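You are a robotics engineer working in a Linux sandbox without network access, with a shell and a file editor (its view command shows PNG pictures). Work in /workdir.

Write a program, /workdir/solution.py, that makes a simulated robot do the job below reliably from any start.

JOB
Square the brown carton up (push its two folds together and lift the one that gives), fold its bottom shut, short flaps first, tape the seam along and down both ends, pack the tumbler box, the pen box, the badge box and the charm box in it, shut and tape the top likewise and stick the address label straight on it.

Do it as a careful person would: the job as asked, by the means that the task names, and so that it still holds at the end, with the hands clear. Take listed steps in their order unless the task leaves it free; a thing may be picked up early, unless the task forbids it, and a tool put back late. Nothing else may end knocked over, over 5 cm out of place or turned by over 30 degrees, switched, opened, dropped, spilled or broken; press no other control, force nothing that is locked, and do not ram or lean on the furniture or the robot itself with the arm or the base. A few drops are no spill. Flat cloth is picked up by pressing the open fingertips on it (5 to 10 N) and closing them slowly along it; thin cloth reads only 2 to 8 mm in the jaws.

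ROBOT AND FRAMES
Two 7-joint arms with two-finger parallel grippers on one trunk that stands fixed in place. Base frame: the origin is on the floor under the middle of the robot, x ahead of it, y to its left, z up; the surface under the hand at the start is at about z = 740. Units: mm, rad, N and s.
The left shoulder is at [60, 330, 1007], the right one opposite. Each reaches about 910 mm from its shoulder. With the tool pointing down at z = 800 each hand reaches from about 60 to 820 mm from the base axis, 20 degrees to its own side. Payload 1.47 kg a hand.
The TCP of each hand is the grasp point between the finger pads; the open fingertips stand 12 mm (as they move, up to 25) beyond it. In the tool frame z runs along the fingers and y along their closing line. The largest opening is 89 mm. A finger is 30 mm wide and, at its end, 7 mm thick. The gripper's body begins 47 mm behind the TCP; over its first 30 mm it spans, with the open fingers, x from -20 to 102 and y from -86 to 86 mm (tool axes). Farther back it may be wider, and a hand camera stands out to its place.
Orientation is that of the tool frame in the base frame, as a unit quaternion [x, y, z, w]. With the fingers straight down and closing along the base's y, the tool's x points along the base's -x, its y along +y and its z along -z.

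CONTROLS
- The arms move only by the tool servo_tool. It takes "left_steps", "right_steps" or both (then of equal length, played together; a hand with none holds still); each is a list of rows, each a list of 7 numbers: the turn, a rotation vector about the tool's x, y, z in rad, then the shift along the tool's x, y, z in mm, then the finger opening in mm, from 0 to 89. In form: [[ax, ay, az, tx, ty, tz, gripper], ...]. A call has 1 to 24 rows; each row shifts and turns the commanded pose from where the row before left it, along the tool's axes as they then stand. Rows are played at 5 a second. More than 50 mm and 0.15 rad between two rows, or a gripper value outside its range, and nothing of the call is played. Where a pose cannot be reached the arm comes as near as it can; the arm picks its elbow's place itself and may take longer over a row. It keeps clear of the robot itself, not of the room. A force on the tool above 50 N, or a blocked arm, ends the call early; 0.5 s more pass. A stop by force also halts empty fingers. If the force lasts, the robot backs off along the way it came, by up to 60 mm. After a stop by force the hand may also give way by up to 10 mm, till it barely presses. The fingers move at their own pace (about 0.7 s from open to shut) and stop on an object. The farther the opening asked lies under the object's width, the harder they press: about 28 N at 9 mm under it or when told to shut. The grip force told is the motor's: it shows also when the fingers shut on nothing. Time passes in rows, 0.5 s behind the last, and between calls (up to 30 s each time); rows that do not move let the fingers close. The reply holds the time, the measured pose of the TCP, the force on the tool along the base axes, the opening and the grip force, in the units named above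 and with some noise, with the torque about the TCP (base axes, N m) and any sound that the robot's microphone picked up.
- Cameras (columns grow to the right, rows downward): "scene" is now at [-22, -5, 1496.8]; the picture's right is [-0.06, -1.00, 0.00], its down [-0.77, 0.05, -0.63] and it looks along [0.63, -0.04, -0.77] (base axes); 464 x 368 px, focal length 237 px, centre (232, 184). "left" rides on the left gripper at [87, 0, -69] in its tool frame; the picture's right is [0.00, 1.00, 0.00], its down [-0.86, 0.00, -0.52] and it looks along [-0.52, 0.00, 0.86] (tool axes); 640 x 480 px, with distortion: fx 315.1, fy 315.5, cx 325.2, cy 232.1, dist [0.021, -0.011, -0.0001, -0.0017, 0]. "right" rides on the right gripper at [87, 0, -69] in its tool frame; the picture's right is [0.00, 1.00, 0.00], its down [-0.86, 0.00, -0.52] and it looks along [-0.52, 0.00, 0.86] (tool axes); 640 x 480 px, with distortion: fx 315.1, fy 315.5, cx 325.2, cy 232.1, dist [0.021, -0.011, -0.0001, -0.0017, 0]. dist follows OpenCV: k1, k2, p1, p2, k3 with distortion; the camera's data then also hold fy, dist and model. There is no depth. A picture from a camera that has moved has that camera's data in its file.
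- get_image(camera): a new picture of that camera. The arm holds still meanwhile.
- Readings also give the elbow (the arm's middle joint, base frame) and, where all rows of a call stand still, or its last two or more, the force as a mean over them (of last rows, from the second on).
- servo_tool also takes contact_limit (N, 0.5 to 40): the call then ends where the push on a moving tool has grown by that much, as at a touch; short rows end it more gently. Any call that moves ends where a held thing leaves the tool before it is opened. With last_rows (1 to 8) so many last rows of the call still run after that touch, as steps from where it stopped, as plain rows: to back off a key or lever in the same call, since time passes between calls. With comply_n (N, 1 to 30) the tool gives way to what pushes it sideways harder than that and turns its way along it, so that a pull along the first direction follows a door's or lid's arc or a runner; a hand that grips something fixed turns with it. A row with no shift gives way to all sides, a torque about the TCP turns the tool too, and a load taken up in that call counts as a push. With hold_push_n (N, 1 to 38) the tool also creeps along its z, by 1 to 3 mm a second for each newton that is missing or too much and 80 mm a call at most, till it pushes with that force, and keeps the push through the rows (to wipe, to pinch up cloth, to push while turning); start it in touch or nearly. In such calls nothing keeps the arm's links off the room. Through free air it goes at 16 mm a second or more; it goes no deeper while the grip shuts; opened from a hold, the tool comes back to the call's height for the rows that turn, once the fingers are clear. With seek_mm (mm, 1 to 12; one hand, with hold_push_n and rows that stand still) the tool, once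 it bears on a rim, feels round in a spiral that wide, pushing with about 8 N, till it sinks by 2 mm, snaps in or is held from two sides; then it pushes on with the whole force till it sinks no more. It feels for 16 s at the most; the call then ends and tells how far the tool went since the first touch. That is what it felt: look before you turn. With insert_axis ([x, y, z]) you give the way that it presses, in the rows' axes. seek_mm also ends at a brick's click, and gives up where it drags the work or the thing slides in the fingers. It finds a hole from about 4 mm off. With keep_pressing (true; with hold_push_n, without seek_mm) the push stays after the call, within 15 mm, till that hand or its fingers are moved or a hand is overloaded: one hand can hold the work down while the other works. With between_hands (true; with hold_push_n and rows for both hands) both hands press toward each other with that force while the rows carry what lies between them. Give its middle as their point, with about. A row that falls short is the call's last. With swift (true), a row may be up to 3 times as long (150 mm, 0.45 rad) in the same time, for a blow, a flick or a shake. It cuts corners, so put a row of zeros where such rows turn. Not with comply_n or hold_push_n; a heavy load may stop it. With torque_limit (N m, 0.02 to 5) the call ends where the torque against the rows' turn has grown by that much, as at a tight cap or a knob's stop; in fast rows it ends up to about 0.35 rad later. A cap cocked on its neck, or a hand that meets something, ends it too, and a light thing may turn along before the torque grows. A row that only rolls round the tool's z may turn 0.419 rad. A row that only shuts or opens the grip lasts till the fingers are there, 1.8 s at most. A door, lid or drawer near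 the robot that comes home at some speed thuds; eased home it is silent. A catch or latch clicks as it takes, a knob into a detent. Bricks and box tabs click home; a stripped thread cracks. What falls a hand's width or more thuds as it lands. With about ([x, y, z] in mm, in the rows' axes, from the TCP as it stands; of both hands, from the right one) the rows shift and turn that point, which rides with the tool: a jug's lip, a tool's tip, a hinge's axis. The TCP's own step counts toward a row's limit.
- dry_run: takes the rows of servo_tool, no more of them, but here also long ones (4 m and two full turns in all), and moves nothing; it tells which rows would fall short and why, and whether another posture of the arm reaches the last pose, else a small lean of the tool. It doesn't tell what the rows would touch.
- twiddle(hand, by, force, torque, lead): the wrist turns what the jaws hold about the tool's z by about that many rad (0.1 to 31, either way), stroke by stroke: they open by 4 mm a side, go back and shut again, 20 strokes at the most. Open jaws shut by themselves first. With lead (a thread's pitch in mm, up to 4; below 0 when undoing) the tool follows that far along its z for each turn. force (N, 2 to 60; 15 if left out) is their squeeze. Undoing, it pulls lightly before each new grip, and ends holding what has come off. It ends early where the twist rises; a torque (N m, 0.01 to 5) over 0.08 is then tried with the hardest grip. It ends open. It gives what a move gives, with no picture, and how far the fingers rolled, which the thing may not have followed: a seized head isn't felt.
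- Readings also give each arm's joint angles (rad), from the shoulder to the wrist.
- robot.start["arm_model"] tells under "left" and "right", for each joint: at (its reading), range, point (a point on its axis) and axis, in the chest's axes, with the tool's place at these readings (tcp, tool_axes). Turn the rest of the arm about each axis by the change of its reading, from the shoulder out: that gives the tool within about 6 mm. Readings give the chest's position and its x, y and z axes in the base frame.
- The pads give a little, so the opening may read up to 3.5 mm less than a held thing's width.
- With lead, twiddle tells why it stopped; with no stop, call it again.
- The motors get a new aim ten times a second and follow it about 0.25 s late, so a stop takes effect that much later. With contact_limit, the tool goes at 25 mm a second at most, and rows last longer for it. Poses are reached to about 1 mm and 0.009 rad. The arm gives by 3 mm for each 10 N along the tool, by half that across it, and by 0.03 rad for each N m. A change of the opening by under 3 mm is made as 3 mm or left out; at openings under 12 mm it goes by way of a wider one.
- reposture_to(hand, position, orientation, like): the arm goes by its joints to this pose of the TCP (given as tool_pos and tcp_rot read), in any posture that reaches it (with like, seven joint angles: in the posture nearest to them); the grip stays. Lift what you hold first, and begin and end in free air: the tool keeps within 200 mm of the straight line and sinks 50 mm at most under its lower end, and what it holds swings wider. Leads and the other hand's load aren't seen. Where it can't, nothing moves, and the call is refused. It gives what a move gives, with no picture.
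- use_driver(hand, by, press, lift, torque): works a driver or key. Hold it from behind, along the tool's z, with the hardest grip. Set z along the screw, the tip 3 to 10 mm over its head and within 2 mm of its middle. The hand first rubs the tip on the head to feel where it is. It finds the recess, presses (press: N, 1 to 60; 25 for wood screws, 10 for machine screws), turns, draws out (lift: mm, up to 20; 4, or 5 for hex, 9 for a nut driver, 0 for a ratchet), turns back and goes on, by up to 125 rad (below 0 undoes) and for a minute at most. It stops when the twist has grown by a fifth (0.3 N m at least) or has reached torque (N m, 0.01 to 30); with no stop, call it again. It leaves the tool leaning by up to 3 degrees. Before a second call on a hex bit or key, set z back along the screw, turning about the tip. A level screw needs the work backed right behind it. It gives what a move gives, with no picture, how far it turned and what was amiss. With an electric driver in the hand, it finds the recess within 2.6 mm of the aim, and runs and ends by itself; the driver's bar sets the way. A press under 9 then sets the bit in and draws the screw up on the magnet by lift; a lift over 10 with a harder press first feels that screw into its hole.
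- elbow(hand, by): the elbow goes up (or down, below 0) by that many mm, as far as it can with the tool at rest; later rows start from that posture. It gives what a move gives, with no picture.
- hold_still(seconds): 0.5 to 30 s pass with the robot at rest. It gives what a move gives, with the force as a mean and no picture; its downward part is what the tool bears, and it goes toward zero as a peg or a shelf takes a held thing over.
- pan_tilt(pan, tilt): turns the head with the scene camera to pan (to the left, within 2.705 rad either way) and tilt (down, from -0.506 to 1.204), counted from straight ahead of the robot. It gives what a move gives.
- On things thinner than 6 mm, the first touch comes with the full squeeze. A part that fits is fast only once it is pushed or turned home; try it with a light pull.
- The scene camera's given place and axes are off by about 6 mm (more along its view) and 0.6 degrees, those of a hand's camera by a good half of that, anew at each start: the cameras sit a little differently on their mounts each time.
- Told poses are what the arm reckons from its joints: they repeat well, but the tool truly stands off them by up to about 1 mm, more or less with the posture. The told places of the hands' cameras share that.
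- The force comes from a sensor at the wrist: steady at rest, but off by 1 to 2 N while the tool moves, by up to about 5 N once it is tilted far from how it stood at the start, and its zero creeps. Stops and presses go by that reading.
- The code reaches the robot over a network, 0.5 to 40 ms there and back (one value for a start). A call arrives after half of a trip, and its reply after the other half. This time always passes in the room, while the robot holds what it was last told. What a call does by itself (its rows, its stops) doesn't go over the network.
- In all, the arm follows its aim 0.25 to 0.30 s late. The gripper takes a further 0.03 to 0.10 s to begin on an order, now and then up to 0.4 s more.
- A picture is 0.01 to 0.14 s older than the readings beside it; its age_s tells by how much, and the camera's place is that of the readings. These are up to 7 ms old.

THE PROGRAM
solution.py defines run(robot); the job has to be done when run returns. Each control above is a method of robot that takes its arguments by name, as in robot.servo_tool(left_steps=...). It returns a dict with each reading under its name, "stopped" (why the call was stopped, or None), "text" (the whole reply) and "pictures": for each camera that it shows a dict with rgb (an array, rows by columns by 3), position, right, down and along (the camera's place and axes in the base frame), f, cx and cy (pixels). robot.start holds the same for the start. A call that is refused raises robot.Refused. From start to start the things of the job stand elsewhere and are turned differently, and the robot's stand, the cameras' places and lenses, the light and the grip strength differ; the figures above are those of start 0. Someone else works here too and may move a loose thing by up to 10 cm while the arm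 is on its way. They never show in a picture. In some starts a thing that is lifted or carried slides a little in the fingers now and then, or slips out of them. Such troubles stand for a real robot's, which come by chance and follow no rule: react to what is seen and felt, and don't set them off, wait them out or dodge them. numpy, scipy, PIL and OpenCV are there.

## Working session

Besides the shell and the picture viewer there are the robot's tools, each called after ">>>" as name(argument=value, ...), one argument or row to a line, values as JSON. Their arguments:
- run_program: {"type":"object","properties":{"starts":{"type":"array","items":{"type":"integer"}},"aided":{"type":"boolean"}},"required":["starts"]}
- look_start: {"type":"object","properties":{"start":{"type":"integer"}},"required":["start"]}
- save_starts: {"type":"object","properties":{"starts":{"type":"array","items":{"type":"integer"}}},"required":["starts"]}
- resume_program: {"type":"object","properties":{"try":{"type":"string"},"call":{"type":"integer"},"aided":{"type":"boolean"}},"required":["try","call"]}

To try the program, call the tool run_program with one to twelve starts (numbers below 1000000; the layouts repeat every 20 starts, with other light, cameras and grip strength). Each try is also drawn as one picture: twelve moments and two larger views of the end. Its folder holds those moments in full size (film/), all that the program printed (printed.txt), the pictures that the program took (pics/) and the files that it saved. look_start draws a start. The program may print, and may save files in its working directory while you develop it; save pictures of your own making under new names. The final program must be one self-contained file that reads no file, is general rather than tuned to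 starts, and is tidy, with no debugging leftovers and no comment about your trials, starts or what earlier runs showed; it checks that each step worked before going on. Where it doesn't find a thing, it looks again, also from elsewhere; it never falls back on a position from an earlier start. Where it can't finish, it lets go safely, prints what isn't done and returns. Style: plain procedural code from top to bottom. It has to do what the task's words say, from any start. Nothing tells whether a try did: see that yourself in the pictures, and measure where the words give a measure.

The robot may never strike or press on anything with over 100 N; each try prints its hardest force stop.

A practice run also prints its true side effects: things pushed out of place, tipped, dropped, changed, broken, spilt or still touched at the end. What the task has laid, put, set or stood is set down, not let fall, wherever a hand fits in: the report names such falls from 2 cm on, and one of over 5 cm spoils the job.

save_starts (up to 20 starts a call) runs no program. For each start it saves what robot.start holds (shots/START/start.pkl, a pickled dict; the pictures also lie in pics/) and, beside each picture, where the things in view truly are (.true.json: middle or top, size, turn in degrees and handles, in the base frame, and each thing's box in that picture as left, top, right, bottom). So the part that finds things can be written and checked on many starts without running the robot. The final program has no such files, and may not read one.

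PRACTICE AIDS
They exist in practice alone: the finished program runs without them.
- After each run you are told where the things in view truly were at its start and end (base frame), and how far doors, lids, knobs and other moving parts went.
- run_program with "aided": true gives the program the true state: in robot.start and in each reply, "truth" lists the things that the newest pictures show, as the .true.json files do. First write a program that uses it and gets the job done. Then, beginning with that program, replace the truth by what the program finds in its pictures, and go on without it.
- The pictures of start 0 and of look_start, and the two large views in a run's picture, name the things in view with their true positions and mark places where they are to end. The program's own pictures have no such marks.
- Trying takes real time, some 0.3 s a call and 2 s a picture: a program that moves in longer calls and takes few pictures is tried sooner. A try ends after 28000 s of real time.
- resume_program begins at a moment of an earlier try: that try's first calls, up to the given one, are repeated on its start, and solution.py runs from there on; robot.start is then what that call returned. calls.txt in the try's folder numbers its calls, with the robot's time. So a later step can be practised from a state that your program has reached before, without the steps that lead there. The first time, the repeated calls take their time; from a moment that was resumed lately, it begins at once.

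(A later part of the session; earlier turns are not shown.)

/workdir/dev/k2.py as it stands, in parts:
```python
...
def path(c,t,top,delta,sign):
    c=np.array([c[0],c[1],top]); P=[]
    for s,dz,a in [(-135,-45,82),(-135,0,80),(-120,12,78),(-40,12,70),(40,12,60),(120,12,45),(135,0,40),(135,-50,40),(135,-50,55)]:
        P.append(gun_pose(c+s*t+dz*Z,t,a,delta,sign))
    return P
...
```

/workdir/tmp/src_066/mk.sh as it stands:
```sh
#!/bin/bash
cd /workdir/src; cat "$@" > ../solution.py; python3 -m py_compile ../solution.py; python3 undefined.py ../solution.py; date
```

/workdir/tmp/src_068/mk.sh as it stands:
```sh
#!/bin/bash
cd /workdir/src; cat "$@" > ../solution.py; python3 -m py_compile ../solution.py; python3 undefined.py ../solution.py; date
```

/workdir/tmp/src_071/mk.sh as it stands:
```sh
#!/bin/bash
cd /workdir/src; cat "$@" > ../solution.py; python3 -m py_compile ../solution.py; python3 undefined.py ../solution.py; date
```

```bash
cd /workdir; sed -n 60,100p src/d0_debug.py | cut -c1-260; grep -n -i "swing\|repost" runs/080_start269/log.txt | head -20 | cut -c1-220; grep -n "reposture" dev/fake.py | head
```

```text
    wait(0.5)
    d = {k: v for k, v in state.items() if k not in ('robot', 'readings', 'sounds', 'work room', 'fixtures')}
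    import pickle; pickle.dump((d, things, state['fixtures']), open('at%04.0f_%s.pkl' % (state['readings']['clock'], name), 'wb'))
for n in KEEP + ('plan_drag', 'raise_fold', 'turn_carton', 'true_up_camera', 'fold_short_flaps', 'fold_long_flaps', 'bridge_flaps', 'take_gun', 'turn_gun_round', 'tip_gun_over', 'touch_right_end', 'allow_for_slide', 'centre_carton', 'run_tape', 'poise_gun', 'l
    globals()[n] = traced(globals()[n])

def restore(robot, data):
    import pickle, base64
    d, t, f = pickle.loads(base64.b64decode(data))
    state.update(d); state.update(robot=robot, readings=dict(robot.start), sounds=[], fixtures=f); things.update(t)
    state['work room'] = np.zeros((1, 3))
_match = match
def match(view, name, *a):
    f = _match(view, name, *a)
    if name == 'label': log('LABEL v%02d' % COUNT[0], f, TRUE.get('address label'))
    return f
_set_elbow = set_elbow
def set_elbow(hand, height):
    e = reading(hand, 'elbow'); _set_elbow(hand, height); log('ELBOW', hand, e, reading(hand, 'elbow'), reading(hand, 'joint angles').round(2).tolist())
_swing_like = swing_like
def swing_like(hand, pose, posture):
    q = reading(hand, 'joint angles'); r = _swing_like(hand, pose, posture); log('SWING', hand, q, reading(hand, 'joint angles'), r); return r

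def snap(tag, *cameras):
    for camera in cameras:
        r = state['robot'].get_image(camera=camera); cv2.imwrite('s%04.0f_%s_%s.png' % (state['readings']['clock'], tag, camera), r['pictures'][camera]['rgb'][..., ::-1])
        for t in r.get('truth', []):
            if 'label' in t['name']: log('TRUTH', tag, {k: v for k, v in t.items() if k not in ('box',)})
def snapped(f, *cameras):
    def wrapped(*a, **k):
        r = f(*a, **k); snap('label', *cameras); return r
    return wrapped
for n in ('take_label', 'lay_label'):
    globals()[n] = snapped(globals()[n], 'left', 'scene')
_can_follow = can_follow
def can_follow(hand, path):
    e = ease(hand, reading(hand, 'joint angles')[None], [aim(hand), *path])[0]
    t = state['robot'].dry_run(**{hand + '_steps': rows_of([aim(hand), *path])[:24]})['text']; ok = e > 0.03 and 'fall short' not in t
    if not ok: log('CANNOT', hand, 'ease %.2f' % e, reading(hand, 'joint angles').round(2).tolist(), len(path), t[:220].replace('\n', ' | '))
    return ok

157:322 SWING left [ 0.3 -1.2 -0.6  2.7 -0.6  1.2 -1. ] [ 0.7  0.2  0.1  1.8  0.1  0.7 -0.3] True
170:341 SWING right [ 0.3 -0.2 -0.9  2.1 -0.2  0.7  0.2] [-0.7 -0.4  0.   2.5  0.9  0.6  1.8] True
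178:358 SWING right [-0.6 -0.4 -0.   2.5  0.9  0.6  1.8] [ 1.1 -0.8 -0.9  2.2 -1.1  0.7 -0.1] True
253:448 SWING right [ 1.3 -1.1 -0.9  2.1 -1.4  1.  -0. ] [-0.7 -0.4  0.   2.5  0.9  0.6  1.8] True
503:896 SWING left [ 0.2 -1.2 -0.6  2.7 -0.5  1.2 -1.1] [ 0.8  0.2  0.1  1.8  0.1  0.6 -0.3] True
516:915 SWING right [ 1.  -0.8 -1.3  2.  -1.   1.1  0.7] [-0.7 -0.4  0.   2.5  0.9  0.6  1.8] True
524:932 SWING right [-0.6 -0.4 -0.   2.5  0.9  0.6  1.8] [ 1.2 -1.  -1.1  2.3 -1.4  0.7  0. ] True
601:1024 SWING right [ 1.2 -1.  -1.1  2.3 -1.4  0.7  0. ] [-0.7 -0.4  0.   2.5  0.9  0.6  1.8] True
638:1077 SWING left [ 0.7 -0.2 -0.3  2.5 -0.4 -0.   0.3] [ 0.8 -0.1 -0.   2.5 -2.4  1.   1.1] True
31:    def reposture_to(s, hand, position, like, orientation): s.q[hand] = np.array(like)[None]; s.t += 4; print('P' + hand[0], end=' '); return s.reply()
```

```bash
cd /workdir/src; ./mk.sh p[1-8]_*.py; python3 undefined.py ../solution.py x; awk 'length>140' ../solution.py | wc -l; wc -l ../solution.py; cp ../solution.py ../tmp/solution_081.py; rm -rf ../tmp/src_081; cp -r . ../tmp/src_081; timeout 560 ../dev/all.sh | cut -c1-150
```

```text
unused ['run']
0
2070 ../solution.py
0: drag r:bad l:cha Pl Pl Pr Pr Pr Pl Pr Pl Pr Pr Pr Pl l:tum r:tum r:pen r:bad r:cha Pr Pl Pr Pr Pr Pl Pl Pl Pl OK
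1: Pl drag l:pen Pl Pr Pl Pr Pr Pl Pr Pr Pr l:tum Pl r:tum r:pen r:bad r:cha Pr Pl Pr Pl Pr Pr Pr Pl Pl Pl Pl OK
2: Pl Pl Pr Pr Pl Pl Pl Pr Pr Pr Pl l:tum Pl r:tum l:pen Pl r:pen r:bad r:cha Pr r:cha Pr Pl Pr Pr Pr Pl Pl OK
3: Pr drag l:pen Pl Pl Pr Pl Pl Pr Pl Pr Pr Pr l:pen l:tum Pl Pl r:tum r:pen r:bad r:cha r:cha Pl Pl Pr Pr Pr Pl Pl Pl Pl OK
4: Pl Pr Pl Pr Pl Pr Pl Pr Pr Pr r:tum l:pen Pl r:pen l:bad Pl Pl r:bad r:cha Pr Pl Pl Pr Pr Pr Pl Pl Pl OK
5: drag Pr Pr Pl Pr Pl Pl Pl Pr Pr Pr Pl l:tum r:tum r:pen r:bad l:cha Pl r:cha Pl Pl Pl Pl Pr Pr Pr Pl Pl OK
6: l:pen Pl Pl Pl Pr [travel<fold_long_flaps<persist: right fell short] Pr Pl Pl Pr Pr Pr l:tum r:tum r:pen r:bad Pr l:cha Pl Pl r:cha Pl Pr Pr Pl Pr 
7: Pl Pl Pl Pr Pl Pr Pr Pr l:tum Pl r:tum r:pen r:bad r:cha Pr Pl Pl Pr Pr Pr Pl Pl Pl Pl OK
8: l:pen Pl Pr Pl Pl Pl Pr Pr Pr l:tum r:tum r:pen r:bad Pr r:cha Pr Pr Pl Pr Pr Pr [take_posture<take_label<stick_label: left fell short] Pl Pl Pl OK
9: Pr Pl Pr Pl Pl Pr Pl Pr Pr Pr Pl r:tum r:pen r:bad l:cha r:cha Pl Pl Pr Pr Pr Pl Pl Pl Pl OK
10: l:pen Pl Pl Pr Pl Pl Pr Pl Pl Pr Pr Pr Pl l:tum r:tum r:pen r:bad r:cha Pr Pl Pl Pr Pr Pr Pl Pl Pl [cp<cp<travel: left fell short] Pl Pl OK
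11: drag Pl Pr Pl Pr Pl Pl Pr Pl Pr Pr Pr Pl l:tum Pl Pl r:tum r:pen l:bad r:bad Pr r:cha Pl Pl Pr Pr Pr Pl Pl Pl OK
12: Pr r:cha Pr Pr Pl Pr Pl Pl Pr Pl Pr Pr Pr Pl l:tum Pl r:tum r:pen r:bad Pr r:cha Pl Pl Pr Pr Pr [take_posture<take_label<stick_label: left fell sh
13: l:tum r:pen Pl Pr Pr Pr Pl Pl Pr Pr Pr Pl r:tum r:pen r:bad r:cha Pl Pr Pr Pr Pl Pl Pl Pl OK
14: Pl drag l:pen Pr Pl Pl Pr [cp<cp<travel: right fell short] Pr Pl Pr Pr Pr Pl l:tum r:tum r:pen r:bad l:cha Pl r:cha Pl Pl Pr Pr Pr Pl Pl Pl Pl OK
15: drag r:pen Pl Pl Pr Pr Pr Pr Pl Pl Pr Pr Pr Pl l:tum r:tum r:pen r:bad r:cha Pr Pl Pl Pr Pr Pr Pl Pl Pl Pl OK
16: l:bad Pr Pl Pr Pl Pr Pr Pr l:tum r:tum r:pen r:bad r:cha Pr r:cha Pl Pr Pr Pr Pl Pl Pl OK
17: [cp<cp<travel: left fell short] Pl Pl Pr Pr Pl Pr Pl Pr Pr Pr Pl r:tum r:pen r:bad l:cha r:cha Pl Pl Pr Pr Pr Pl Pl Pl Pl OK
18: drag l:pen Pr Pl Pr Pl Pl Pr Pr Pl Pl Pr Pr Pr l:tum Pl r:tum Pl l:pen r:pen l:bad r:bad r:cha Pr Pl Pr Pl Pr Pr Pr Pl Pl Pl OK
19: Pl Pr Pr [cp<cp<travel: right fell short] Pr Pl Pr Pr Pr l:tum r:tum l:pen r:pen r:bad l:cha Pl r:cha Pl Pl Pr Pr Pr Pl Pl Pl OK
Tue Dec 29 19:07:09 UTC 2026
```

>>> run_program(
  starts=[1025,1026,1027,1028,1029,1030,1031,1032,1033,1034,1035,1036],
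  aided=false,
)

```text
start 1025: the program ran to its end; ended at 1206 s after 597 calls; force stops 0; side effects: none; picture: runs/081_start1025/film.png
truly, at the start (base frame, mm): brown carton middle [455.0, -76.0, 742.0], turned -118.0 degrees; tumbler box middle [501.0, 340.0, 768.0], turned -20.0 degrees; brown carton inside top [416.0, -55.0, 828.0], turned -118.0 degrees; pen box middle [405.0, 222.0, 752.0], turned 21.0 degrees; badge box middle [619.0, 63.0, 755.0], turned 91.0 degrees; charm box middle [675.0, 208.0, 752.0], turned -177.0 degrees; address label middle [571.0, 189.0, 830.0], turned -78.0 degrees; brown carton left wall middle [471.0, -46.0, 749.0], turned to 2.0 degrees (shut 90.0, open 0.0); brown carton left top flap middle [551.0, -88.0, 749.0], turned to 0.0 degrees (shut 90.0, open 0.0); brown carton left bottom flap middle [392.0, -3.0, 749.0], turned to 0.0 degrees (shut 90.0, open 0.0); brown carton front top flap middle [537.0, -121.0, 742.0], turned to 0.0 degrees (shut 90.0, open 0.0); brown carton front bottom flap middle [372.0, -32.0, 742.0], turned to 0.0 degrees (shut 90.0, open 0.0); brown carton back wall middle [374.0, -226.0, 752.0], turned to 178.0 degrees (shut 90.0, open 0.0); brown carton back top flap middle [457.0, -271.0, 752.0], turned to 0.0 degrees (shut 90.0, open 0.0); label block middle [571.0, 189.0, 785.0], turned -78.0 degrees; brown carton back bottom flap middle [291.0, -181.0, 752.0], turned to 0.0 degrees (shut 90.0, open 0.0)
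truly, at the end (base frame, mm): brown carton middle [548.0, -117.0, 792.0], turned -60.0 degrees; address label middle [498.0, -142.0, 845.0], turned -150.0 degrees; blue tape gun middle [481.0, -442.0, 769.0], turned 35.0 degrees; label block middle [571.0, 189.0, 785.0], turned -78.0 degrees; brown carton back wall middle [398.0, -206.0, 792.0], turned to 90.4 degrees (shut 90.0, open 0.0); brown carton back top flap middle [436.0, -184.0, 843.0], turned to 90.1 degrees (shut 90.0, open 0.0)
truly, parts that move: brown carton left wall turns from 90 (shut) to 0 (open) degrees: 2 at the start, 2 to 130.9 on the way, 89.6 at the end; brown carton left top flap turns from 90 (shut) to 0 (open) degrees: 0 at the start, 0 to 102 on the way, 89.9 at the end; brown carton left bottom flap turns from 90 (shut) to 0 (open) degrees: 0 at the start, 0 to 111.8 on the way, 89.7 at the end; brown carton front top flap turns from 90 (shut) to 0 (open) degrees: 0 at the start, 0 to 90.3 on the way, 90.2 at the end; brown carton front bottom flap turns from 90 (shut) to 0 (open) degrees: 0 at the start, 0 to 90.3 on the way, 90 at the end; brown carton back wall turns from 90 (shut) to 0 (open) degrees: 178 at the start, 49.1 to 178 on the way, 90.4 at the end; brown carton back top flap turns from 90 (shut) to 0 (open) degrees: 0 at the start, 0 to 90.3 on the way, 90.1 at the end; brown carton back bottom flap turns from 90 (shut) to 0 (open) degrees: 0 at the start, 0 to 90.3 on the way, 90 at the end
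The carton is packed, taped and labelled.

start 1026: the program ran to its end; ended at 1241 s after 624 calls; force stops 0; side effects: none; picture: runs/081_start1026/film.png
truly, at the start (base frame, mm): brown carton middle [601.0, -47.0, 742.0], turned -101.0 degrees; tumbler box middle [744.0, 351.0, 768.0], turned 173.0 degrees; brown carton inside top [558.0, -39.0, 828.0], turned -101.0 degrees; pen box middle [644.0, 120.0, 752.0], turned -2.0 degrees; badge box middle [557.0, 224.0, 755.0], turned 156.0 degrees; charm box middle [797.0, 14.0, 752.0], turned -64.0 degrees; address label middle [732.0, 224.0, 830.0], turned -92.0 degrees; brown carton back bottom flap middle [477.0, -196.0, 752.0], turned to 0.0 degrees (shut 90.0, open 0.0); brown carton back wall middle [570.0, -214.0, 752.0], turned to 178.0 degrees (shut 90.0, open 0.0); brown carton front bottom flap middle [509.0, -29.0, 742.0], turned to 0.0 degrees (shut 90.0, open 0.0); brown carton left bottom flap middle [520.0, 4.0, 749.0], turned to 0.0 degrees (shut 90.0, open 0.0); brown carton left wall middle [608.0, -13.0, 749.0], turned to 2.0 degrees (shut 90.0, open 0.0); brown carton back top flap middle [662.0, -232.0, 752.0], turned to 0.0 degrees (shut 90.0, open 0.0); brown carton front top flap middle [694.0, -65.0, 742.0], turned to 0.0 degrees (shut 90.0, open 0.0); brown carton left top flap middle [696.0, -29.0, 749.0], turned to 0.0 degrees (shut 90.0, open 0.0)
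truly, at the end (base frame, mm): brown carton middle [605.0, -144.0, 792.0], turned -61.0 degrees; address label middle [562.0, -162.0, 845.0], turned -150.0 degrees; blue tape gun middle [608.0, -504.0, 769.0], turned -12.0 degrees; brown carton back wall middle [454.0, -229.0, 792.0], turned to 90.2 degrees (shut 90.0, open 0.0); brown carton back top flap middle [492.0, -208.0, 843.0], turned to 90.1 degrees (shut 90.0, open 0.0)
truly, parts that move: brown carton back bottom flap turns from 90 (shut) to 0 (open) degrees: 0 at the start, 0 to 90.3 on the way, 90 at the end; brown carton back wall turns from 90 (shut) to 0 (open) degrees: 178 at the start, 49.1 to 178 on the way, 90.2 at the end; brown carton front bottom flap turns from 90 (shut) to 0 (open) degrees: 0 at the start, 0 to 90.3 on the way, 90 at the end; brown carton left bottom flap turns from 90 (shut) to 0 (open) degrees: 0 at the start, 0 to 107.6 on the way, 89.7 at the end; brown carton left wall turns from 90 (shut) to 0 (open) degrees: 2 at the start, 2 to 130.9 on the way, 89.8 at the end; brown carton back top flap turns from 90 (shut) to 0 (open) degrees: 0 at the start, 0 to 90.3 on the way, 90.1 at the end; brown carton front top flap turns from 90 (shut) to 0 (open) degrees: 0 at the start, 0 to 90.3 on the way, 90.2 at the end; brown carton left top flap turns from 90 (shut) to 0 (open) degrees: 0 at the start, 0 to 105.4 on the way, 89.9 at the end
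The carton is packed, taped and labelled.

start 1027: the program ran to its end; ended at 1069 s after 531 calls; force stops 0; side effects: none; picture: runs/081_start1027/film.png
truly, at the start (base frame, mm): brown carton middle [540.0, -160.0, 742.0], turned -90.0 degrees; tumbler box middle [571.0, 279.0, 768.0], turned -54.0 degrees; brown carton inside top [495.0, -160.0, 828.0], turned -90.0 degrees; pen box middle [565.0, 22.0, 752.0], turned -1.0 degrees; badge box middle [488.0, 102.0, 755.0], turned -109.0 degrees; charm box middle [739.0, -48.0, 752.0], turned -139.0 degrees; address label middle [750.0, 75.0, 830.0], turned -90.0 degrees; brown carton back bottom flap middle [446.0, -330.0, 752.0], turned to 0.0 degrees (shut 90.0, open 0.0); brown carton back wall middle [540.0, -330.0, 752.0], turned to 178.0 degrees (shut 90.0, open 0.0); brown carton front bottom flap middle [446.0, -160.0, 742.0], turned to 0.0 degrees (shut 90.0, open 0.0); brown carton left bottom flap middle [450.0, -125.0, 749.0], turned to 0.0 degrees (shut 90.0, open 0.0); brown carton left wall middle [540.0, -125.0, 749.0], turned to 2.0 degrees (shut 90.0, open 0.0); brown carton back top flap middle [634.0, -330.0, 752.0], turned to 0.0 degrees (shut 90.0, open 0.0); brown carton front top flap middle [634.0, -160.0, 742.0], turned to 0.0 degrees (shut 90.0, open 0.0); brown carton left top flap middle [630.0, -125.0, 749.0], turned to 0.0 degrees (shut 90.0, open 0.0); label block middle [750.0, 75.0, 785.0], turned -90.0 degrees
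truly, at the end (base frame, mm): brown carton middle [577.0, -192.0, 792.0], turned -61.0 degrees; address label middle [535.0, -206.0, 845.0], turned -149.0 degrees; blue tape gun middle [581.0, -590.0, 769.0], turned 10.0 degrees; brown carton back wall middle [426.0, -278.0, 792.0], turned to 90.3 degrees (shut 90.0, open 0.0); brown carton back top flap middle [463.0, -257.0, 843.0], turned to 90.1 degrees (shut 90.0, open 0.0)
truly, parts that move: brown carton back bottom flap turns from 90 (shut) to 0 (open) degrees: 0 at the start, 0 to 90.3 on the way, 90 at the end; brown carton back wall turns from 90 (shut) to 0 (open) degrees: 178 at the start, 49.3 to 178 on the way, 90.3 at the end; brown carton front bottom flap turns from 90 (shut) to 0 (open) degrees: 0 at the start, 0 to 90.3 on the way, 90 at the end; brown carton left bottom flap turns from 90 (shut) to 0 (open) degrees: 0 at the start, 0 to 102.2 on the way, 89.7 at the end; brown carton left wall turns from 90 (shut) to 0 (open) degrees: 2 at the start, 2 to 130.7 on the way, 89.7 at the end; brown carton back top flap turns from 90 (shut) to 0 (open) degrees: 0 at the start, -0.1 to 90.3 on the way, 90.1 at the end; brown carton front top flap turns from 90 (shut) to 0 (open) degrees: 0 at the start, -0.1 to 90.3 on the way, 90.2 at the end; brown carton left top flap turns from 90 (shut) to 0 (open) degrees: 0 at the start, 0 to 106.8 on the way, 89.9 at the end
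The carton is packed, taped and labelled.

start 1028: the program ran to its end; ended at 1225 s after 605 calls; force stops 0; side effects: none; picture: runs/081_start1028/film.png
truly, at the start (base frame, mm): brown carton middle [490.0, -60.0, 742.0], turned -90.0 degrees; tumbler box middle [546.0, 298.0, 768.0], turned -22.0 degrees; brown carton inside top [445.0, -60.0, 828.0], turned -90.0 degrees; pen box middle [431.0, 122.0, 752.0], turned -12.0 degrees; badge box middle [584.0, 157.0, 755.0], turned -105.0 degrees; charm box middle [384.0, 250.0, 752.0], turned 167.0 degrees; address label middle [700.0, 175.0, 830.0], turned -90.0 degrees; brown carton left bottom flap middle [400.0, -25.0, 749.0], turned to 0.0 degrees (shut 90.0, open 0.0); brown carton front bottom flap middle [396.0, -60.0, 742.0], turned to 0.0 degrees (shut 90.0, open 0.0); brown carton back bottom flap middle [396.0, -230.0, 752.0], turned to 0.0 degrees (shut 90.0, open 0.0); brown carton left wall middle [490.0, -25.0, 749.0], turned to 2.0 degrees (shut 90.0, open 0.0); brown carton back wall middle [490.0, -230.0, 752.0], turned to 178.0 degrees (shut 90.0, open 0.0); brown carton left top flap middle [580.0, -25.0, 749.0], turned to 0.0 degrees (shut 90.0, open 0.0); brown carton front top flap middle [584.0, -60.0, 742.0], turned to 0.0 degrees (shut 90.0, open 0.0); brown carton back top flap middle [584.0, -230.0, 752.0], turned to 0.0 degrees (shut 90.0, open 0.0); label block middle [700.0, 175.0, 785.0], turned -90.0 degrees
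truly, at the end (base frame, mm): brown carton middle [586.0, -169.0, 792.0], turned -60.0 degrees; address label middle [538.0, -186.0, 845.0], turned -150.0 degrees; blue tape gun middle [530.0, -491.0, 769.0], turned 10.0 degrees; brown carton back wall middle [436.0, -257.0, 792.0], turned to 90.4 degrees (shut 90.0, open 0.0); brown carton back top flap middle [474.0, -235.0, 843.0], turned to 90.1 degrees (shut 90.0, open 0.0)
truly, parts that move: brown carton left bottom flap turns from 90 (shut) to 0 (open) degrees: 0 at the start, 0 to 108.1 on the way, 89.7 at the end; brown carton front bottom flap turns from 90 (shut) to 0 (open) degrees: 0 at the start, 0 to 90.3 on the way, 90 at the end; brown carton back bottom flap turns from 90 (shut) to 0 (open) degrees: 0 at the start, 0 to 90.3 on the way, 90 at the end; brown carton left wall turns from 90 (shut) to 0 (open) degrees: 2 at the start, 2 to 131.1 on the way, 89.6 at the end; brown carton back wall turns from 90 (shut) to 0 (open) degrees: 178 at the start, 48.9 to 178 on the way, 90.4 at the end; brown carton left top flap turns from 90 (shut) to 0 (open) degrees: 0 at the start, 0 to 104.8 on the way, 89.9 at the end; brown carton front top flap turns from 90 (shut) to 0 (open) degrees: 0 at the start, -0.3 to 90.3 on the way, 90.2 at the end; brown carton back top flap turns from 90 (shut) to 0 (open) degrees: 0 at the start, -0.2 to 90.3 on the way, 90.1 at the end
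A stroke of tape was broken off: a move was stopped: stopped in row 10 (right hand): the held thing left the tool; the commanded pose is now the measured one.
The carton is packed, taped and labelled.

start 1029: the program ran to its end; ended at 1067 s after 541 calls; force stops 0; side effects: none; picture: runs/081_start1029/film.png
truly, at the start (base frame, mm): brown carton middle [486.0, -248.0, 742.0], turned -76.0 degrees; tumbler box middle [494.0, 191.0, 768.0], turned -116.0 degrees; brown carton inside top [443.0, -260.0, 828.0], turned -76.0 degrees; pen box middle [476.0, -6.0, 752.0], turned -110.0 degrees; badge box middle [366.0, 119.0, 755.0], turned 61.0 degrees; charm box middle [777.0, 31.0, 752.0], turned -15.0 degrees; address label middle [643.0, 30.0, 830.0], turned -97.0 degrees; brown carton left bottom flap middle [390.0, -237.0, 749.0], turned to 0.0 degrees (shut 90.0, open 0.0); brown carton front bottom flap middle [395.0, -272.0, 742.0], turned to 0.0 degrees (shut 90.0, open 0.0); brown carton left wall middle [477.0, -214.0, 749.0], turned to 2.0 degrees (shut 90.0, open 0.0); label block middle [643.0, 30.0, 785.0], turned -97.0 degrees; brown carton back bottom flap middle [437.0, -436.0, 752.0], turned to 0.0 degrees (shut 90.0, open 0.0); brown carton back wall middle [528.0, -413.0, 752.0], turned to 178.0 degrees (shut 90.0, open 0.0); brown carton left top flap middle [564.0, -192.0, 749.0], turned to 0.0 degrees (shut 90.0, open 0.0); brown carton front top flap middle [577.0, -225.0, 742.0], turned to 0.0 degrees (shut 90.0, open 0.0); brown carton back top flap middle [619.0, -390.0, 752.0], turned to 0.0 degrees (shut 90.0, open 0.0)
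truly, at the end (base frame, mm): brown carton middle [575.0, -199.0, 792.0], turned -60.0 degrees; address label middle [528.0, -221.0, 845.0], turned -150.0 degrees; blue tape gun middle [539.0, -655.0, 769.0], turned -7.0 degrees; brown carton back wall middle [425.0, -285.0, 792.0], turned to 90.3 degrees (shut 90.0, open 0.0); brown carton back top flap middle [462.0, -264.0, 843.0], turned to 90.1 degrees (shut 90.0, open 0.0)
truly, parts that move: brown carton left bottom flap turns from 90 (shut) to 0 (open) degrees: 0 at the start, 0 to 106.6 on the way, 89.7 at the end; brown carton front bottom flap turns from 90 (shut) to 0 (open) degrees: 0 at the start, 0 to 90.3 on the way, 90 at the end; brown carton left wall turns from 90 (shut) to 0 (open) degrees: 2 at the start, 2 to 131.2 on the way, 89.7 at the end; brown carton back bottom flap turns from 90 (shut) to 0 (open) degrees: 0 at the start, 0 to 90.3 on the way, 90 at the end; brown carton back wall turns from 90 (shut) to 0 (open) degrees: 178 at the start, 48.8 to 178 on the way, 90.3 at the end; brown carton left top flap turns from 90 (shut) to 0 (open) degrees: 0 at the start, 0 to 105.1 on the way, 89.9 at the end; brown carton front top flap turns from 90 (shut) to 0 (open) degrees: 0 at the start, -0.4 to 90.3 on the way, 90.2 at the end; brown carton back top flap turns from 90 (shut) to 0 (open) degrees: 0 at the start, -0.1 to 90.3 on the way, 90.1 at the end
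The carton is packed, taped and labelled.

start 1030: the program ran to its end; ended at 1149 s after 584 calls; force stops 0; side effects: none; picture: runs/081_start1030/film.png
truly, at the start (base frame, mm): brown carton middle [500.0, -134.0, 742.0], turned -100.0 degrees; tumbler box middle [620.0, 163.0, 768.0], turned -74.0 degrees; brown carton inside top [456.0, -126.0, 828.0], turned -100.0 degrees; pen box middle [493.0, 39.0, 752.0], turned 174.0 degrees; badge box middle [476.0, 167.0, 755.0], turned 29.0 degrees; charm box middle [406.0, 255.0, 752.0], turned 162.0 degrees; address label middle [740.0, 105.0, 830.0], turned -107.0 degrees; brown carton left bottom flap middle [417.0, -84.0, 749.0], turned to 0.0 degrees (shut 90.0, open 0.0); brown carton front bottom flap middle [407.0, -118.0, 742.0], turned to 0.0 degrees (shut 90.0, open 0.0); brown carton left wall middle [505.0, -99.0, 749.0], turned to 2.0 degrees (shut 90.0, open 0.0); brown carton back bottom flap middle [378.0, -285.0, 752.0], turned to 0.0 degrees (shut 90.0, open 0.0); brown carton back wall middle [471.0, -301.0, 752.0], turned to 178.0 degrees (shut 90.0, open 0.0); brown carton left top flap middle [594.0, -114.0, 749.0], turned to 0.0 degrees (shut 90.0, open 0.0); brown carton front top flap middle [592.0, -150.0, 742.0], turned to 0.0 degrees (shut 90.0, open 0.0); brown carton back top flap middle [563.0, -317.0, 752.0], turned to 0.0 degrees (shut 90.0, open 0.0); label block middle [740.0, 105.0, 785.0], turned -107.0 degrees
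truly, at the end (base frame, mm): brown carton middle [608.0, -152.0, 792.0], turned -61.0 degrees; address label middle [569.0, -172.0, 845.0], turned -151.0 degrees; blue tape gun middle [585.0, -531.0, 769.0], turned 20.0 degrees; brown carton back wall middle [457.0, -238.0, 792.0], turned to 90.4 degrees (shut 90.0, open 0.0); brown carton back top flap middle [494.0, -217.0, 843.0], turned to 90.1 degrees (shut 90.0, open 0.0)
truly, parts that move: brown carton left bottom flap turns from 90 (shut) to 0 (open) degrees: 0 at the start, 0 to 105.4 on the way, 89.7 at the end; brown carton front bottom flap turns from 90 (shut) to 0 (open) degrees: 0 at the start, 0 to 90.3 on the way, 90 at the end; brown carton left wall turns from 90 (shut) to 0 (open) degrees: 2 at the start, 2 to 131.2 on the way, 89.6 at the end; brown carton back bottom flap turns from 90 (shut) to 0 (open) degrees: 0 at the start, 0 to 90.3 on the way, 90 at the end; brown carton back wall turns from 90 (shut) to 0 (open) degrees: 178 at the start, 48.8 to 178 on the way, 90.4 at the end; brown carton left top flap turns from 90 (shut) to 0 (open) degrees: 0 at the start, 0 to 105.4 on the way, 89.9 at the end; brown carton front top flap turns from 90 (shut) to 0 (open) degrees: 0 at the start, -0.2 to 90.3 on the way, 90.2 at the end; brown carton back top flap turns from 90 (shut) to 0 (open) degrees: 0 at the start, -0.1 to 90.3 on the way, 90.1 at the end
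A step is tried again: a move was stopped: the left arm fell short.
The carton is packed, taped and labelled.

start 1031: the program ran to its end; ended at 1363 s after 681 calls; force stops 0; side effects: none; picture: runs/081_start1031/film.png
truly, at the start (base frame, mm): brown carton middle [390.0, -160.0, 742.0], turned -90.0 degrees; tumbler box middle [427.0, 280.0, 768.0], turned -162.0 degrees; brown carton inside top [345.0, -160.0, 828.0], turned -90.0 degrees; pen box middle [464.0, 106.0, 752.0], turned -88.0 degrees; badge box middle [567.0, 193.0, 755.0], turned -131.0 degrees; charm box middle [281.0, 111.0, 752.0], turned 7.0 degrees; address label middle [600.0, 75.0, 830.0], turned -90.0 degrees; brown carton left wall middle [390.0, -125.0, 749.0], turned to 2.0 degrees (shut 90.0, open 0.0); brown carton left top flap middle [480.0, -125.0, 749.0], turned to 0.0 degrees (shut 90.0, open 0.0); brown carton front top flap middle [484.0, -160.0, 742.0], turned to 0.0 degrees (shut 90.0, open 0.0); brown carton back wall middle [390.0, -330.0, 752.0], turned to 178.0 degrees (shut 90.0, open 0.0); brown carton left bottom flap middle [300.0, -125.0, 749.0], turned to 0.0 degrees (shut 90.0, open 0.0); brown carton front bottom flap middle [296.0, -160.0, 742.0], turned to 0.0 degrees (shut 90.0, open 0.0); brown carton back top flap middle [484.0, -330.0, 752.0], turned to 0.0 degrees (shut 90.0, open 0.0); label block middle [600.0, 75.0, 785.0], turned -90.0 degrees; brown carton back bottom flap middle [296.0, -330.0, 752.0], turned to 0.0 degrees (shut 90.0, open 0.0)
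truly, at the end (base frame, mm): brown carton middle [545.0, -193.0, 792.0], turned -61.0 degrees; address label middle [502.0, -208.0, 845.0], turned -151.0 degrees; blue tape gun middle [432.0, -596.0, 769.0], turned 10.0 degrees; brown carton back top flap middle [431.0, -257.0, 843.0], turned to 90.1 degrees (shut 90.0, open 0.0); brown carton back wall middle [393.0, -278.0, 792.0], turned to 90.3 degrees (shut 90.0, open 0.0); brown carton front top flap middle [507.0, -214.0, 843.0], turned to 90.2 degrees (shut 90.0, open 0.0)
truly, parts that move: brown carton left wall turns from 90 (shut) to 0 (open) degrees: 2 at the start, 2 to 132.2 on the way, 89.7 at the end; brown carton left top flap turns from 90 (shut) to 0 (open) degrees: 0 at the start, 0 to 104 on the way, 89.9 at the end; brown carton front top flap turns from 90 (shut) to 0 (open) degrees: 0 at the start, -0.5 to 90.3 on the way, 90.2 at the end; brown carton back wall turns from 90 (shut) to 0 (open) degrees: 178 at the start, 47.8 to 178 on the way, 90.3 at the end; brown carton left bottom flap turns from 90 (shut) to 0 (open) degrees: 0 at the start, 0 to 105.3 on the way, 89.7 at the end; brown carton front bottom flap turns from 90 (shut) to 0 (open) degrees: 0 at the start, 0 to 90.3 on the way, 90 at the end; brown carton back top flap turns from 90 (shut) to 0 (open) degrees: 0 at the start, 0 to 90.3 on the way, 90.1 at the end; brown carton back bottom flap turns from 90 (shut) to 0 (open) degrees: 0 at the start, 0 to 90.3 on the way, 90 at the end
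A stroke of tape was broken off: no tape comes off the roll.
A stroke of tape was broken off: a move was stopped: stopped in row 5 (right hand): the held thing left the tool; the commanded pose is now the measured one.
The carton is packed, taped and labelled.

start 1032: the program ran to its end; ended at 1488 s after 744 calls; force stops 0; side effects: none; picture: runs/081_start1032/film.png
truly, at the start (base frame, mm): brown carton middle [423.0, -263.0, 742.0], turned -96.0 degrees; tumbler box middle [545.0, 240.0, 768.0], turned -172.0 degrees; brown carton inside top [378.0, -258.0, 828.0], turned -96.0 degrees; pen box middle [418.0, -18.0, 752.0], turned 27.0 degrees; badge box middle [517.0, 133.0, 755.0], turned 150.0 degrees; charm box middle [645.0, -147.0, 752.0], turned -173.0 degrees; address label middle [667.0, 34.0, 830.0], turned -115.0 degrees; brown carton left top flap middle [516.0, -237.0, 749.0], turned to 0.0 degrees (shut 90.0, open 0.0); brown carton front top flap middle [516.0, -272.0, 742.0], turned to 0.0 degrees (shut 90.0, open 0.0); brown carton left wall middle [426.0, -228.0, 749.0], turned to 2.0 degrees (shut 90.0, open 0.0); brown carton back top flap middle [498.0, -441.0, 752.0], turned to 0.0 degrees (shut 90.0, open 0.0); brown carton back wall middle [405.0, -432.0, 752.0], turned to 178.0 degrees (shut 90.0, open 0.0); brown carton left bottom flap middle [337.0, -218.0, 749.0], turned to 0.0 degrees (shut 90.0, open 0.0); brown carton front bottom flap middle [329.0, -253.0, 742.0], turned to 0.0 degrees (shut 90.0, open 0.0); brown carton back bottom flap middle [311.0, -422.0, 752.0], turned to 0.0 degrees (shut 90.0, open 0.0); leaflet middle [810.0, -302.0, 873.0], turned -90.0 degrees
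truly, at the end (base frame, mm): brown carton middle [582.0, -191.0, 792.0], turned -64.0 degrees; address label middle [540.0, -204.0, 845.0], turned -154.0 degrees; blue tape gun middle [575.0, -651.0, 769.0], turned 4.0 degrees; brown carton back wall middle [426.0, -267.0, 792.0], turned to 90.2 degrees (shut 90.0, open 0.0); brown carton back top flap middle [465.0, -248.0, 843.0], turned to 90.1 degrees (shut 90.0, open 0.0)
truly, parts that move: brown carton left top flap turns from 90 (shut) to 0 (open) degrees: 0 at the start, 0 to 105.9 on the way, 89.9 at the end; brown carton front top flap turns from 90 (shut) to 0 (open) degrees: 0 at the start, -0.2 to 90.3 on the way, 90.2 at the end; brown carton left wall turns from 90 (shut) to 0 (open) degrees: 2 at the start, 2 to 130.4 on the way, 89.8 at the end; brown carton back top flap turns from 90 (shut) to 0 (open) degrees: 0 at the start, 0 to 90.3 on the way, 90.1 at the end; brown carton back wall turns from 90 (shut) to 0 (open) degrees: 178 at the start, 49.6 to 178 on the way, 90.2 at the end; brown carton left bottom flap turns from 90 (shut) to 0 (open) degrees: 0 at the start, 0 to 106.4 on the way, 89.7 at the end; brown carton front bottom flap turns from 90 (shut) to 0 (open) degrees: 0 at the start, 0 to 90.3 on the way, 90 at the end; brown carton back bottom flap turns from 90 (shut) to 0 (open) degrees: 0 at the start, 0 to 90.3 on the way, 90 at the end
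A stroke of tape was broken off: no tape comes off the roll.
A stroke of tape was broken off: no tape comes off the roll.
The carton is packed, taped and labelled.

start 1033: the program ran to its end; ended at 1102 s after 537 calls; force stops 0; side effects: none; picture: runs/081_start1033/film.png
truly, at the start (base frame, mm): brown carton middle [361.0, -217.0, 742.0], turned -73.0 degrees; tumbler box middle [532.0, 9.0, 768.0], turned -126.0 degrees; brown carton inside top [318.0, -230.0, 828.0], turned -73.0 degrees; pen box middle [588.0, -178.0, 752.0], turned -82.0 degrees; badge box middle [543.0, 208.0, 755.0], turned 110.0 degrees; charm box middle [317.0, 68.0, 752.0], turned -20.0 degrees; address label middle [670.0, 49.0, 830.0], turned -90.0 degrees; brown carton left wall middle [350.0, -183.0, 749.0], turned to 2.0 degrees (shut 90.0, open 0.0); brown carton left top flap middle [436.0, -157.0, 749.0], turned to 0.0 degrees (shut 90.0, open 0.0); label block middle [670.0, 49.0, 785.0], turned -90.0 degrees; brown carton front top flap middle [450.0, -189.0, 742.0], turned to 0.0 degrees (shut 90.0, open 0.0); brown carton left bottom flap middle [264.0, -210.0, 749.0], turned to 0.0 degrees (shut 90.0, open 0.0); brown carton back wall middle [411.0, -379.0, 752.0], turned to 178.0 degrees (shut 90.0, open 0.0); brown carton front bottom flap middle [271.0, -245.0, 742.0], turned to 0.0 degrees (shut 90.0, open 0.0); brown carton back top flap middle [500.0, -352.0, 752.0], turned to 0.0 degrees (shut 90.0, open 0.0); brown carton back bottom flap middle [321.0, -407.0, 752.0], turned to 0.0 degrees (shut 90.0, open 0.0)
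truly, at the end (base frame, mm): brown carton middle [574.0, -195.0, 792.0], turned -61.0 degrees; address label middle [530.0, -212.0, 845.0], turned -151.0 degrees; blue tape gun middle [589.0, -653.0, 769.0], turned 4.0 degrees; brown carton back wall middle [422.0, -280.0, 792.0], turned to 90.4 degrees (shut 90.0, open 0.0); brown carton back top flap middle [460.0, -259.0, 843.0], turned to 90.1 degrees (shut 90.0, open 0.0)
truly, parts that move: brown carton left wall turns from 90 (shut) to 0 (open) degrees: 2 at the start, 2 to 130.7 on the way, 89.6 at the end; brown carton left top flap turns from 90 (shut) to 0 (open) degrees: 0 at the start, 0 to 106.3 on the way, 89.9 at the end; brown carton front top flap turns from 90 (shut) to 0 (open) degrees: 0 at the start, -0.2 to 90.3 on the way, 90.2 at the end; brown carton left bottom flap turns from 90 (shut) to 0 (open) degrees: 0 at the start, 0 to 105.7 on the way, 89.7 at the end; brown carton back wall turns from 90 (shut) to 0 (open) degrees: 178 at the start, 49.3 to 178 on the way, 90.4 at the end; brown carton front bottom flap turns from 90 (shut) to 0 (open) degrees: 0 at the start, 0 to 90.3 on the way, 90 at the end; brown carton back top flap turns from 90 (shut) to 0 (open) degrees: 0 at the start, -0.1 to 90.3 on the way, 90.1 at the end; brown carton back bottom flap turns from 90 (shut) to 0 (open) degrees: 0 at the start, 0 to 90.3 on the way, 90 at the end
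The carton is packed, taped and labelled.

start 1034: the program ran to its end; ended at 1193 s after 595 calls; force stops 0; side effects: none; picture: runs/081_start1034/film.png
truly, at the start (base frame, mm): brown carton middle [606.0, -194.0, 742.0], turned -78.0 degrees; tumbler box middle [556.0, 203.0, 768.0], turned -163.0 degrees; brown carton inside top [562.0, -203.0, 828.0], turned -78.0 degrees; pen box middle [615.0, 22.0, 752.0], turned -1.0 degrees; badge box middle [474.0, 50.0, 755.0], turned 110.0 degrees; charm box middle [748.0, 191.0, 752.0], turned -9.0 degrees; address label middle [800.0, 75.0, 830.0], turned -90.0 degrees; brown carton front bottom flap middle [514.0, -214.0, 742.0], turned to 0.0 degrees (shut 90.0, open 0.0); brown carton left bottom flap middle [510.0, -178.0, 749.0], turned to 0.0 degrees (shut 90.0, open 0.0); brown carton back bottom flap middle [549.0, -380.0, 752.0], turned to 0.0 degrees (shut 90.0, open 0.0); brown carton left wall middle [599.0, -160.0, 749.0], turned to 2.0 degrees (shut 90.0, open 0.0); brown carton back wall middle [641.0, -361.0, 752.0], turned to 178.0 degrees (shut 90.0, open 0.0); brown carton left top flap middle [687.0, -141.0, 749.0], turned to 0.0 degrees (shut 90.0, open 0.0); brown carton front top flap middle [698.0, -175.0, 742.0], turned to 0.0 degrees (shut 90.0, open 0.0); brown carton back top flap middle [733.0, -341.0, 752.0], turned to 0.0 degrees (shut 90.0, open 0.0); blue tape gun middle [624.0, -591.0, 769.0], turned 10.0 degrees
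truly, at the end (base frame, mm): brown carton middle [597.0, -190.0, 792.0], turned -60.0 degrees; address label middle [554.0, -201.0, 845.0], turned -149.0 degrees; brown carton back wall middle [447.0, -278.0, 792.0], turned to 90.4 degrees (shut 90.0, open 0.0); brown carton back top flap middle [484.0, -257.0, 843.0], turned to 90.1 degrees (shut 90.0, open 0.0); blue tape gun middle [631.0, -593.0, 769.0], turned 11.0 degrees
truly, parts that move: brown carton front bottom flap turns from 90 (shut) to 0 (open) degrees: 0 at the start, -0.1 to 90.3 on the way, 90 at the end; brown carton left bottom flap turns from 90 (shut) to 0 (open) degrees: 0 at the start, 0 to 106.2 on the way, 89.7 at the end; brown carton back bottom flap turns from 90 (shut) to 0 (open) degrees: 0 at the start, 0 to 90.3 on the way, 90 at the end; brown carton left wall turns from 90 (shut) to 0 (open) degrees: 2 at the start, 2 to 130.8 on the way, 89.6 at the end; brown carton back wall turns from 90 (shut) to 0 (open) degrees: 178 at the start, 49.2 to 178 on the way, 90.4 at the end; brown carton left top flap turns from 90 (shut) to 0 (open) degrees: 0 at the start, 0 to 106.1 on the way, 89.9 at the end; brown carton front top flap turns from 90 (shut) to 0 (open) degrees: 0 at the start, -0.1 to 90.3 on the way, 90.2 at the end; brown carton back top flap turns from 90 (shut) to 0 (open) degrees: 0 at the start, 0 to 90.3 on the way, 90.1 at the end
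The carton is packed, taped and labelled.

start 1035: the program ran to its end; ended at 1094 s after 546 calls; force stops 0; side effects: none; picture: runs/081_start1035/film.png
truly, at the start (base frame, mm): brown carton middle [440.0, -110.0, 742.0], turned -90.0 degrees; tumbler box middle [503.0, 305.0, 768.0], turned 122.0 degrees; brown carton inside top [395.0, -110.0, 828.0], turned -90.0 degrees; pen box middle [465.0, 72.0, 752.0], turned -1.0 degrees; badge box middle [363.0, 142.0, 755.0], turned 26.0 degrees; charm box middle [518.0, 150.0, 752.0], turned 2.0 degrees; address label middle [650.0, 125.0, 830.0], turned -90.0 degrees; brown carton left bottom flap middle [350.0, -75.0, 749.0], turned to 0.0 degrees (shut 90.0, open 0.0); brown carton left wall middle [440.0, -75.0, 749.0], turned to 2.0 degrees (shut 90.0, open 0.0); brown carton front bottom flap middle [346.0, -110.0, 742.0], turned to 0.0 degrees (shut 90.0, open 0.0); label block middle [650.0, 125.0, 785.0], turned -90.0 degrees; brown carton left top flap middle [530.0, -75.0, 749.0], turned to 0.0 degrees (shut 90.0, open 0.0); brown carton front top flap middle [534.0, -110.0, 742.0], turned to 0.0 degrees (shut 90.0, open 0.0); brown carton back bottom flap middle [346.0, -280.0, 752.0], turned to 0.0 degrees (shut 90.0, open 0.0); brown carton back wall middle [440.0, -280.0, 752.0], turned to 178.0 degrees (shut 90.0, open 0.0); brown carton back top flap middle [534.0, -280.0, 752.0], turned to 0.0 degrees (shut 90.0, open 0.0)
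truly, at the end (base frame, mm): brown carton middle [574.0, -197.0, 792.0], turned -61.0 degrees; address label middle [528.0, -213.0, 845.0], turned -151.0 degrees; blue tape gun middle [483.0, -544.0, 769.0], turned 11.0 degrees; brown carton back wall middle [423.0, -281.0, 792.0], turned to 90.4 degrees (shut 90.0, open 0.0); brown carton back top flap middle [460.0, -260.0, 843.0], turned to 90.1 degrees (shut 90.0, open 0.0)
truly, parts that move: brown carton left bottom flap turns from 90 (shut) to 0 (open) degrees: 0 at the start, 0 to 105.5 on the way, 89.7 at the end; brown carton left wall turns from 90 (shut) to 0 (open) degrees: 2 at the start, 2 to 130.7 on the way, 89.6 at the end; brown carton front bottom flap turns from 90 (shut) to 0 (open) degrees: 0 at the start, 0 to 90.3 on the way, 90 at the end; brown carton left top flap turns from 90 (shut) to 0 (open) degrees: 0 at the start, 0 to 106 on the way, 89.9 at the end; brown carton front top flap turns from 90 (shut) to 0 (open) degrees: 0 at the start, -0.3 to 90.3 on the way, 90.2 at the end; brown carton back bottom flap turns from 90 (shut) to 0 (open) degrees: 0 at the start, 0 to 90.3 on the way, 90 at the end; brown carton back wall turns from 90 (shut) to 0 (open) degrees: 178 at the start, 49.3 to 178 on the way, 90.4 at the end; brown carton back top flap turns from 90 (shut) to 0 (open) degrees: 0 at the start, -0.1 to 90.3 on the way, 90.1 at the end
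The carton is packed, taped and labelled.

start 1036: the program ran to its end; ended at 1100 s after 552 calls; force stops 0; side effects: none; picture: runs/081_start1036/film.png
truly, at the start (base frame, mm): brown carton middle [531.0, -226.0, 742.0], turned -91.0 degrees; tumbler box middle [559.0, 215.0, 768.0], turned 29.0 degrees; brown carton inside top [486.0, -225.0, 828.0], turned -91.0 degrees; pen box middle [436.0, 18.0, 752.0], turned -93.0 degrees; badge box middle [570.0, -39.0, 755.0], turned 84.0 degrees; charm box middle [715.0, -77.0, 752.0], turned 153.0 degrees; address label middle [703.0, 60.0, 830.0], turned -94.0 degrees; brown carton front bottom flap middle [437.0, -223.0, 742.0], turned to 0.0 degrees (shut 90.0, open 0.0); brown carton back bottom flap middle [433.0, -393.0, 752.0], turned to 0.0 degrees (shut 90.0, open 0.0); brown carton left bottom flap middle [442.0, -188.0, 749.0], turned to 0.0 degrees (shut 90.0, open 0.0); brown carton back wall middle [527.0, -395.0, 752.0], turned to 178.0 degrees (shut 90.0, open 0.0); brown carton left wall middle [532.0, -190.0, 749.0], turned to 2.0 degrees (shut 90.0, open 0.0); brown carton front top flap middle [625.0, -228.0, 742.0], turned to 0.0 degrees (shut 90.0, open 0.0); brown carton left top flap middle [622.0, -193.0, 749.0], turned to 0.0 degrees (shut 90.0, open 0.0); brown carton back top flap middle [621.0, -398.0, 752.0], turned to 0.0 degrees (shut 90.0, open 0.0); label block middle [703.0, 60.0, 785.0], turned -94.0 degrees
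truly, at the end (base frame, mm): brown carton middle [571.0, -193.0, 792.0], turned -62.0 degrees; address label middle [526.0, -207.0, 845.0], turned -151.0 degrees; blue tape gun middle [595.0, -601.0, 769.0], turned 21.0 degrees; brown carton back wall middle [418.0, -275.0, 792.0], turned to 90.5 degrees (shut 90.0, open 0.0); brown carton back top flap middle [456.0, -255.0, 843.0], turned to 90.1 degrees (shut 90.0, open 0.0)
truly, parts that move: brown carton front bottom flap turns from 90 (shut) to 0 (open) degrees: 0 at the start, 0 to 90.3 on the way, 90 at the end; brown carton back bottom flap turns from 90 (shut) to 0 (open) degrees: 0 at the start, 0 to 90.3 on the way, 90 at the end; brown carton left bottom flap turns from 90 (shut) to 0 (open) degrees: 0 at the start, 0 to 104.9 on the way, 89.7 at the end; brown carton back wall turns from 90 (shut) to 0 (open) degrees: 178 at the start, 48.8 to 178 on the way, 90.5 at the end; brown carton left wall turns from 90 (shut) to 0 (open) degrees: 2 at the start, 2 to 131.2 on the way, 89.5 at the end; brown carton front top flap turns from 90 (shut) to 0 (open) degrees: 0 at the start, -0.5 to 90.3 on the way, 90.2 at the end; brown carton left top flap turns from 90 (shut) to 0 (open) degrees: 0 at the start, 0 to 106.9 on the way, 90 at the end; brown carton back top flap turns from 90 (shut) to 0 (open) degrees: 0 at the start, -0.1 to 90.3 on the way, 90.1 at the end
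The carton is packed, taped and labelled.
```

```bash
cd /workdir; cat dev/tails.py | head -40; cat dev/mont.py | head -20; ls runs/081_start1025 runs/081_start1025/film; ls runs/081_start1025/pics | tail -8
```

```text
import glob,cv2,numpy as np,os,json,sys
# tails.py run first last : the last tail pictures (right,left) of the bottom and of the top tape
run,a,b=sys.argv[1],int(sys.argv[2]),int(sys.argv[3])
rows=[]
for s in range(a,b+1):
    fs=sorted(glob.glob(f'runs/{run}_start{s}/pics/*.png'),key=lambda f:int(os.path.basename(f).split('_')[0]))
    sel={}
    for f,g in zip(fs,fs[1:]):
        if f.endswith('right.png') and g.endswith('left.png'):
            j,k=json.load(open(f[:-3]+'json')),json.load(open(g[:-3]+'json'))
            if abs(j['along'][2]+0.707)<0.12 and abs(k['along'][2]+0.707)<0.12 and j['along'][1]>0.3 and k['along'][1]<-0.2:
                sel['bottom' if j['position'][2]>1030 else 'top']=(f,g)
    ims=[]
    for key in ('bottom','top'):
        for f in sel.get(key,(None,None)):
            im=cv2.resize(cv2.imread(f)[40:400,80:560],(200,150),interpolation=cv2.INTER_AREA) if f else np.zeros((150,200,3),np.uint8)
            cv2.putText(im,f'{s} {key}',(4,14),0,0.45,(0,255,255),1); ims.append(im)
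    rows.append(np.hstack(ims))
if len(rows)%2: rows.append(np.zeros_like(rows[0]))
cv2.imwrite('tmp/m.png',np.vstack([np.hstack(rows[i:i+2]) for i in range(0,len(rows),2)]))
import sys,cv2,numpy as np,os
# usage: mont.py out cols scale flip files...
out,cols,sc,flip=sys.argv[1],int(sys.argv[2]),float(sys.argv[3]),int(sys.argv[4])
ims=[]
for f in sys.argv[5:]:
    a=cv2.imread(f)
    if flip and a.shape[1]==640: a=a[::-1,::-1].copy()
    a=cv2.resize(a,(int(640*sc),int(480*sc)),interpolation=cv2.INTER_CUBIC if sc>1 else cv2.INTER_AREA)
    cv2.putText(a,os.path.basename(f)[:-4],(4,16),0,0.5,(0,255,255),1)
    ims.append(a)
while len(ims)%cols: ims.append(np.zeros_like(ims[0]))
cv2.imwrite(out,np.vstack([np.hstack(ims[i:i+cols]) for i in range(0,len(ims),cols)]))
runs/081_start1025:
calls.txt
film
film.png
pics
printed.txt
solution.py

runs/081_start1025/film:
00_0s.png
01_35s.png
02_79s.png
03_129s.png
04_197s.png
05_283s.png
06_393s.png
07_546s.png
08_755s.png
09_883s.png
10_1034s.png
11_1206s.png
563_left.json
563_left.png
568_left.json
568_left.png
593_right.json
593_right.png
647_right.json
647_right.png
```

```bash
cd /workdir; python3 dev/tails.py 081 1025 1036; python3 - <<'E'
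import glob,cv2,numpy as np,os
ims=[]
for s in range(1025,1037):
    fs=sorted(glob.glob(f'runs/081_start{s}/pics/*.png'),key=lambda f:int(os.path.basename(f).split('_')[0]))
    im=cv2.imread(fs[-1]); im=cv2.resize(im,(400,300),interpolation=cv2.INTER_AREA); cv2.putText(im,f'{s} '+os.path.basename(fs[-1]),(4,16),0,0.5,(0,255,255),1); ims.append(im)
cv2.imwrite('tmp/e.png',np.vstack([np.hstack(ims[i:i+4]) for i in range(0,12,4)]))
E
```

```text
(no output)
```

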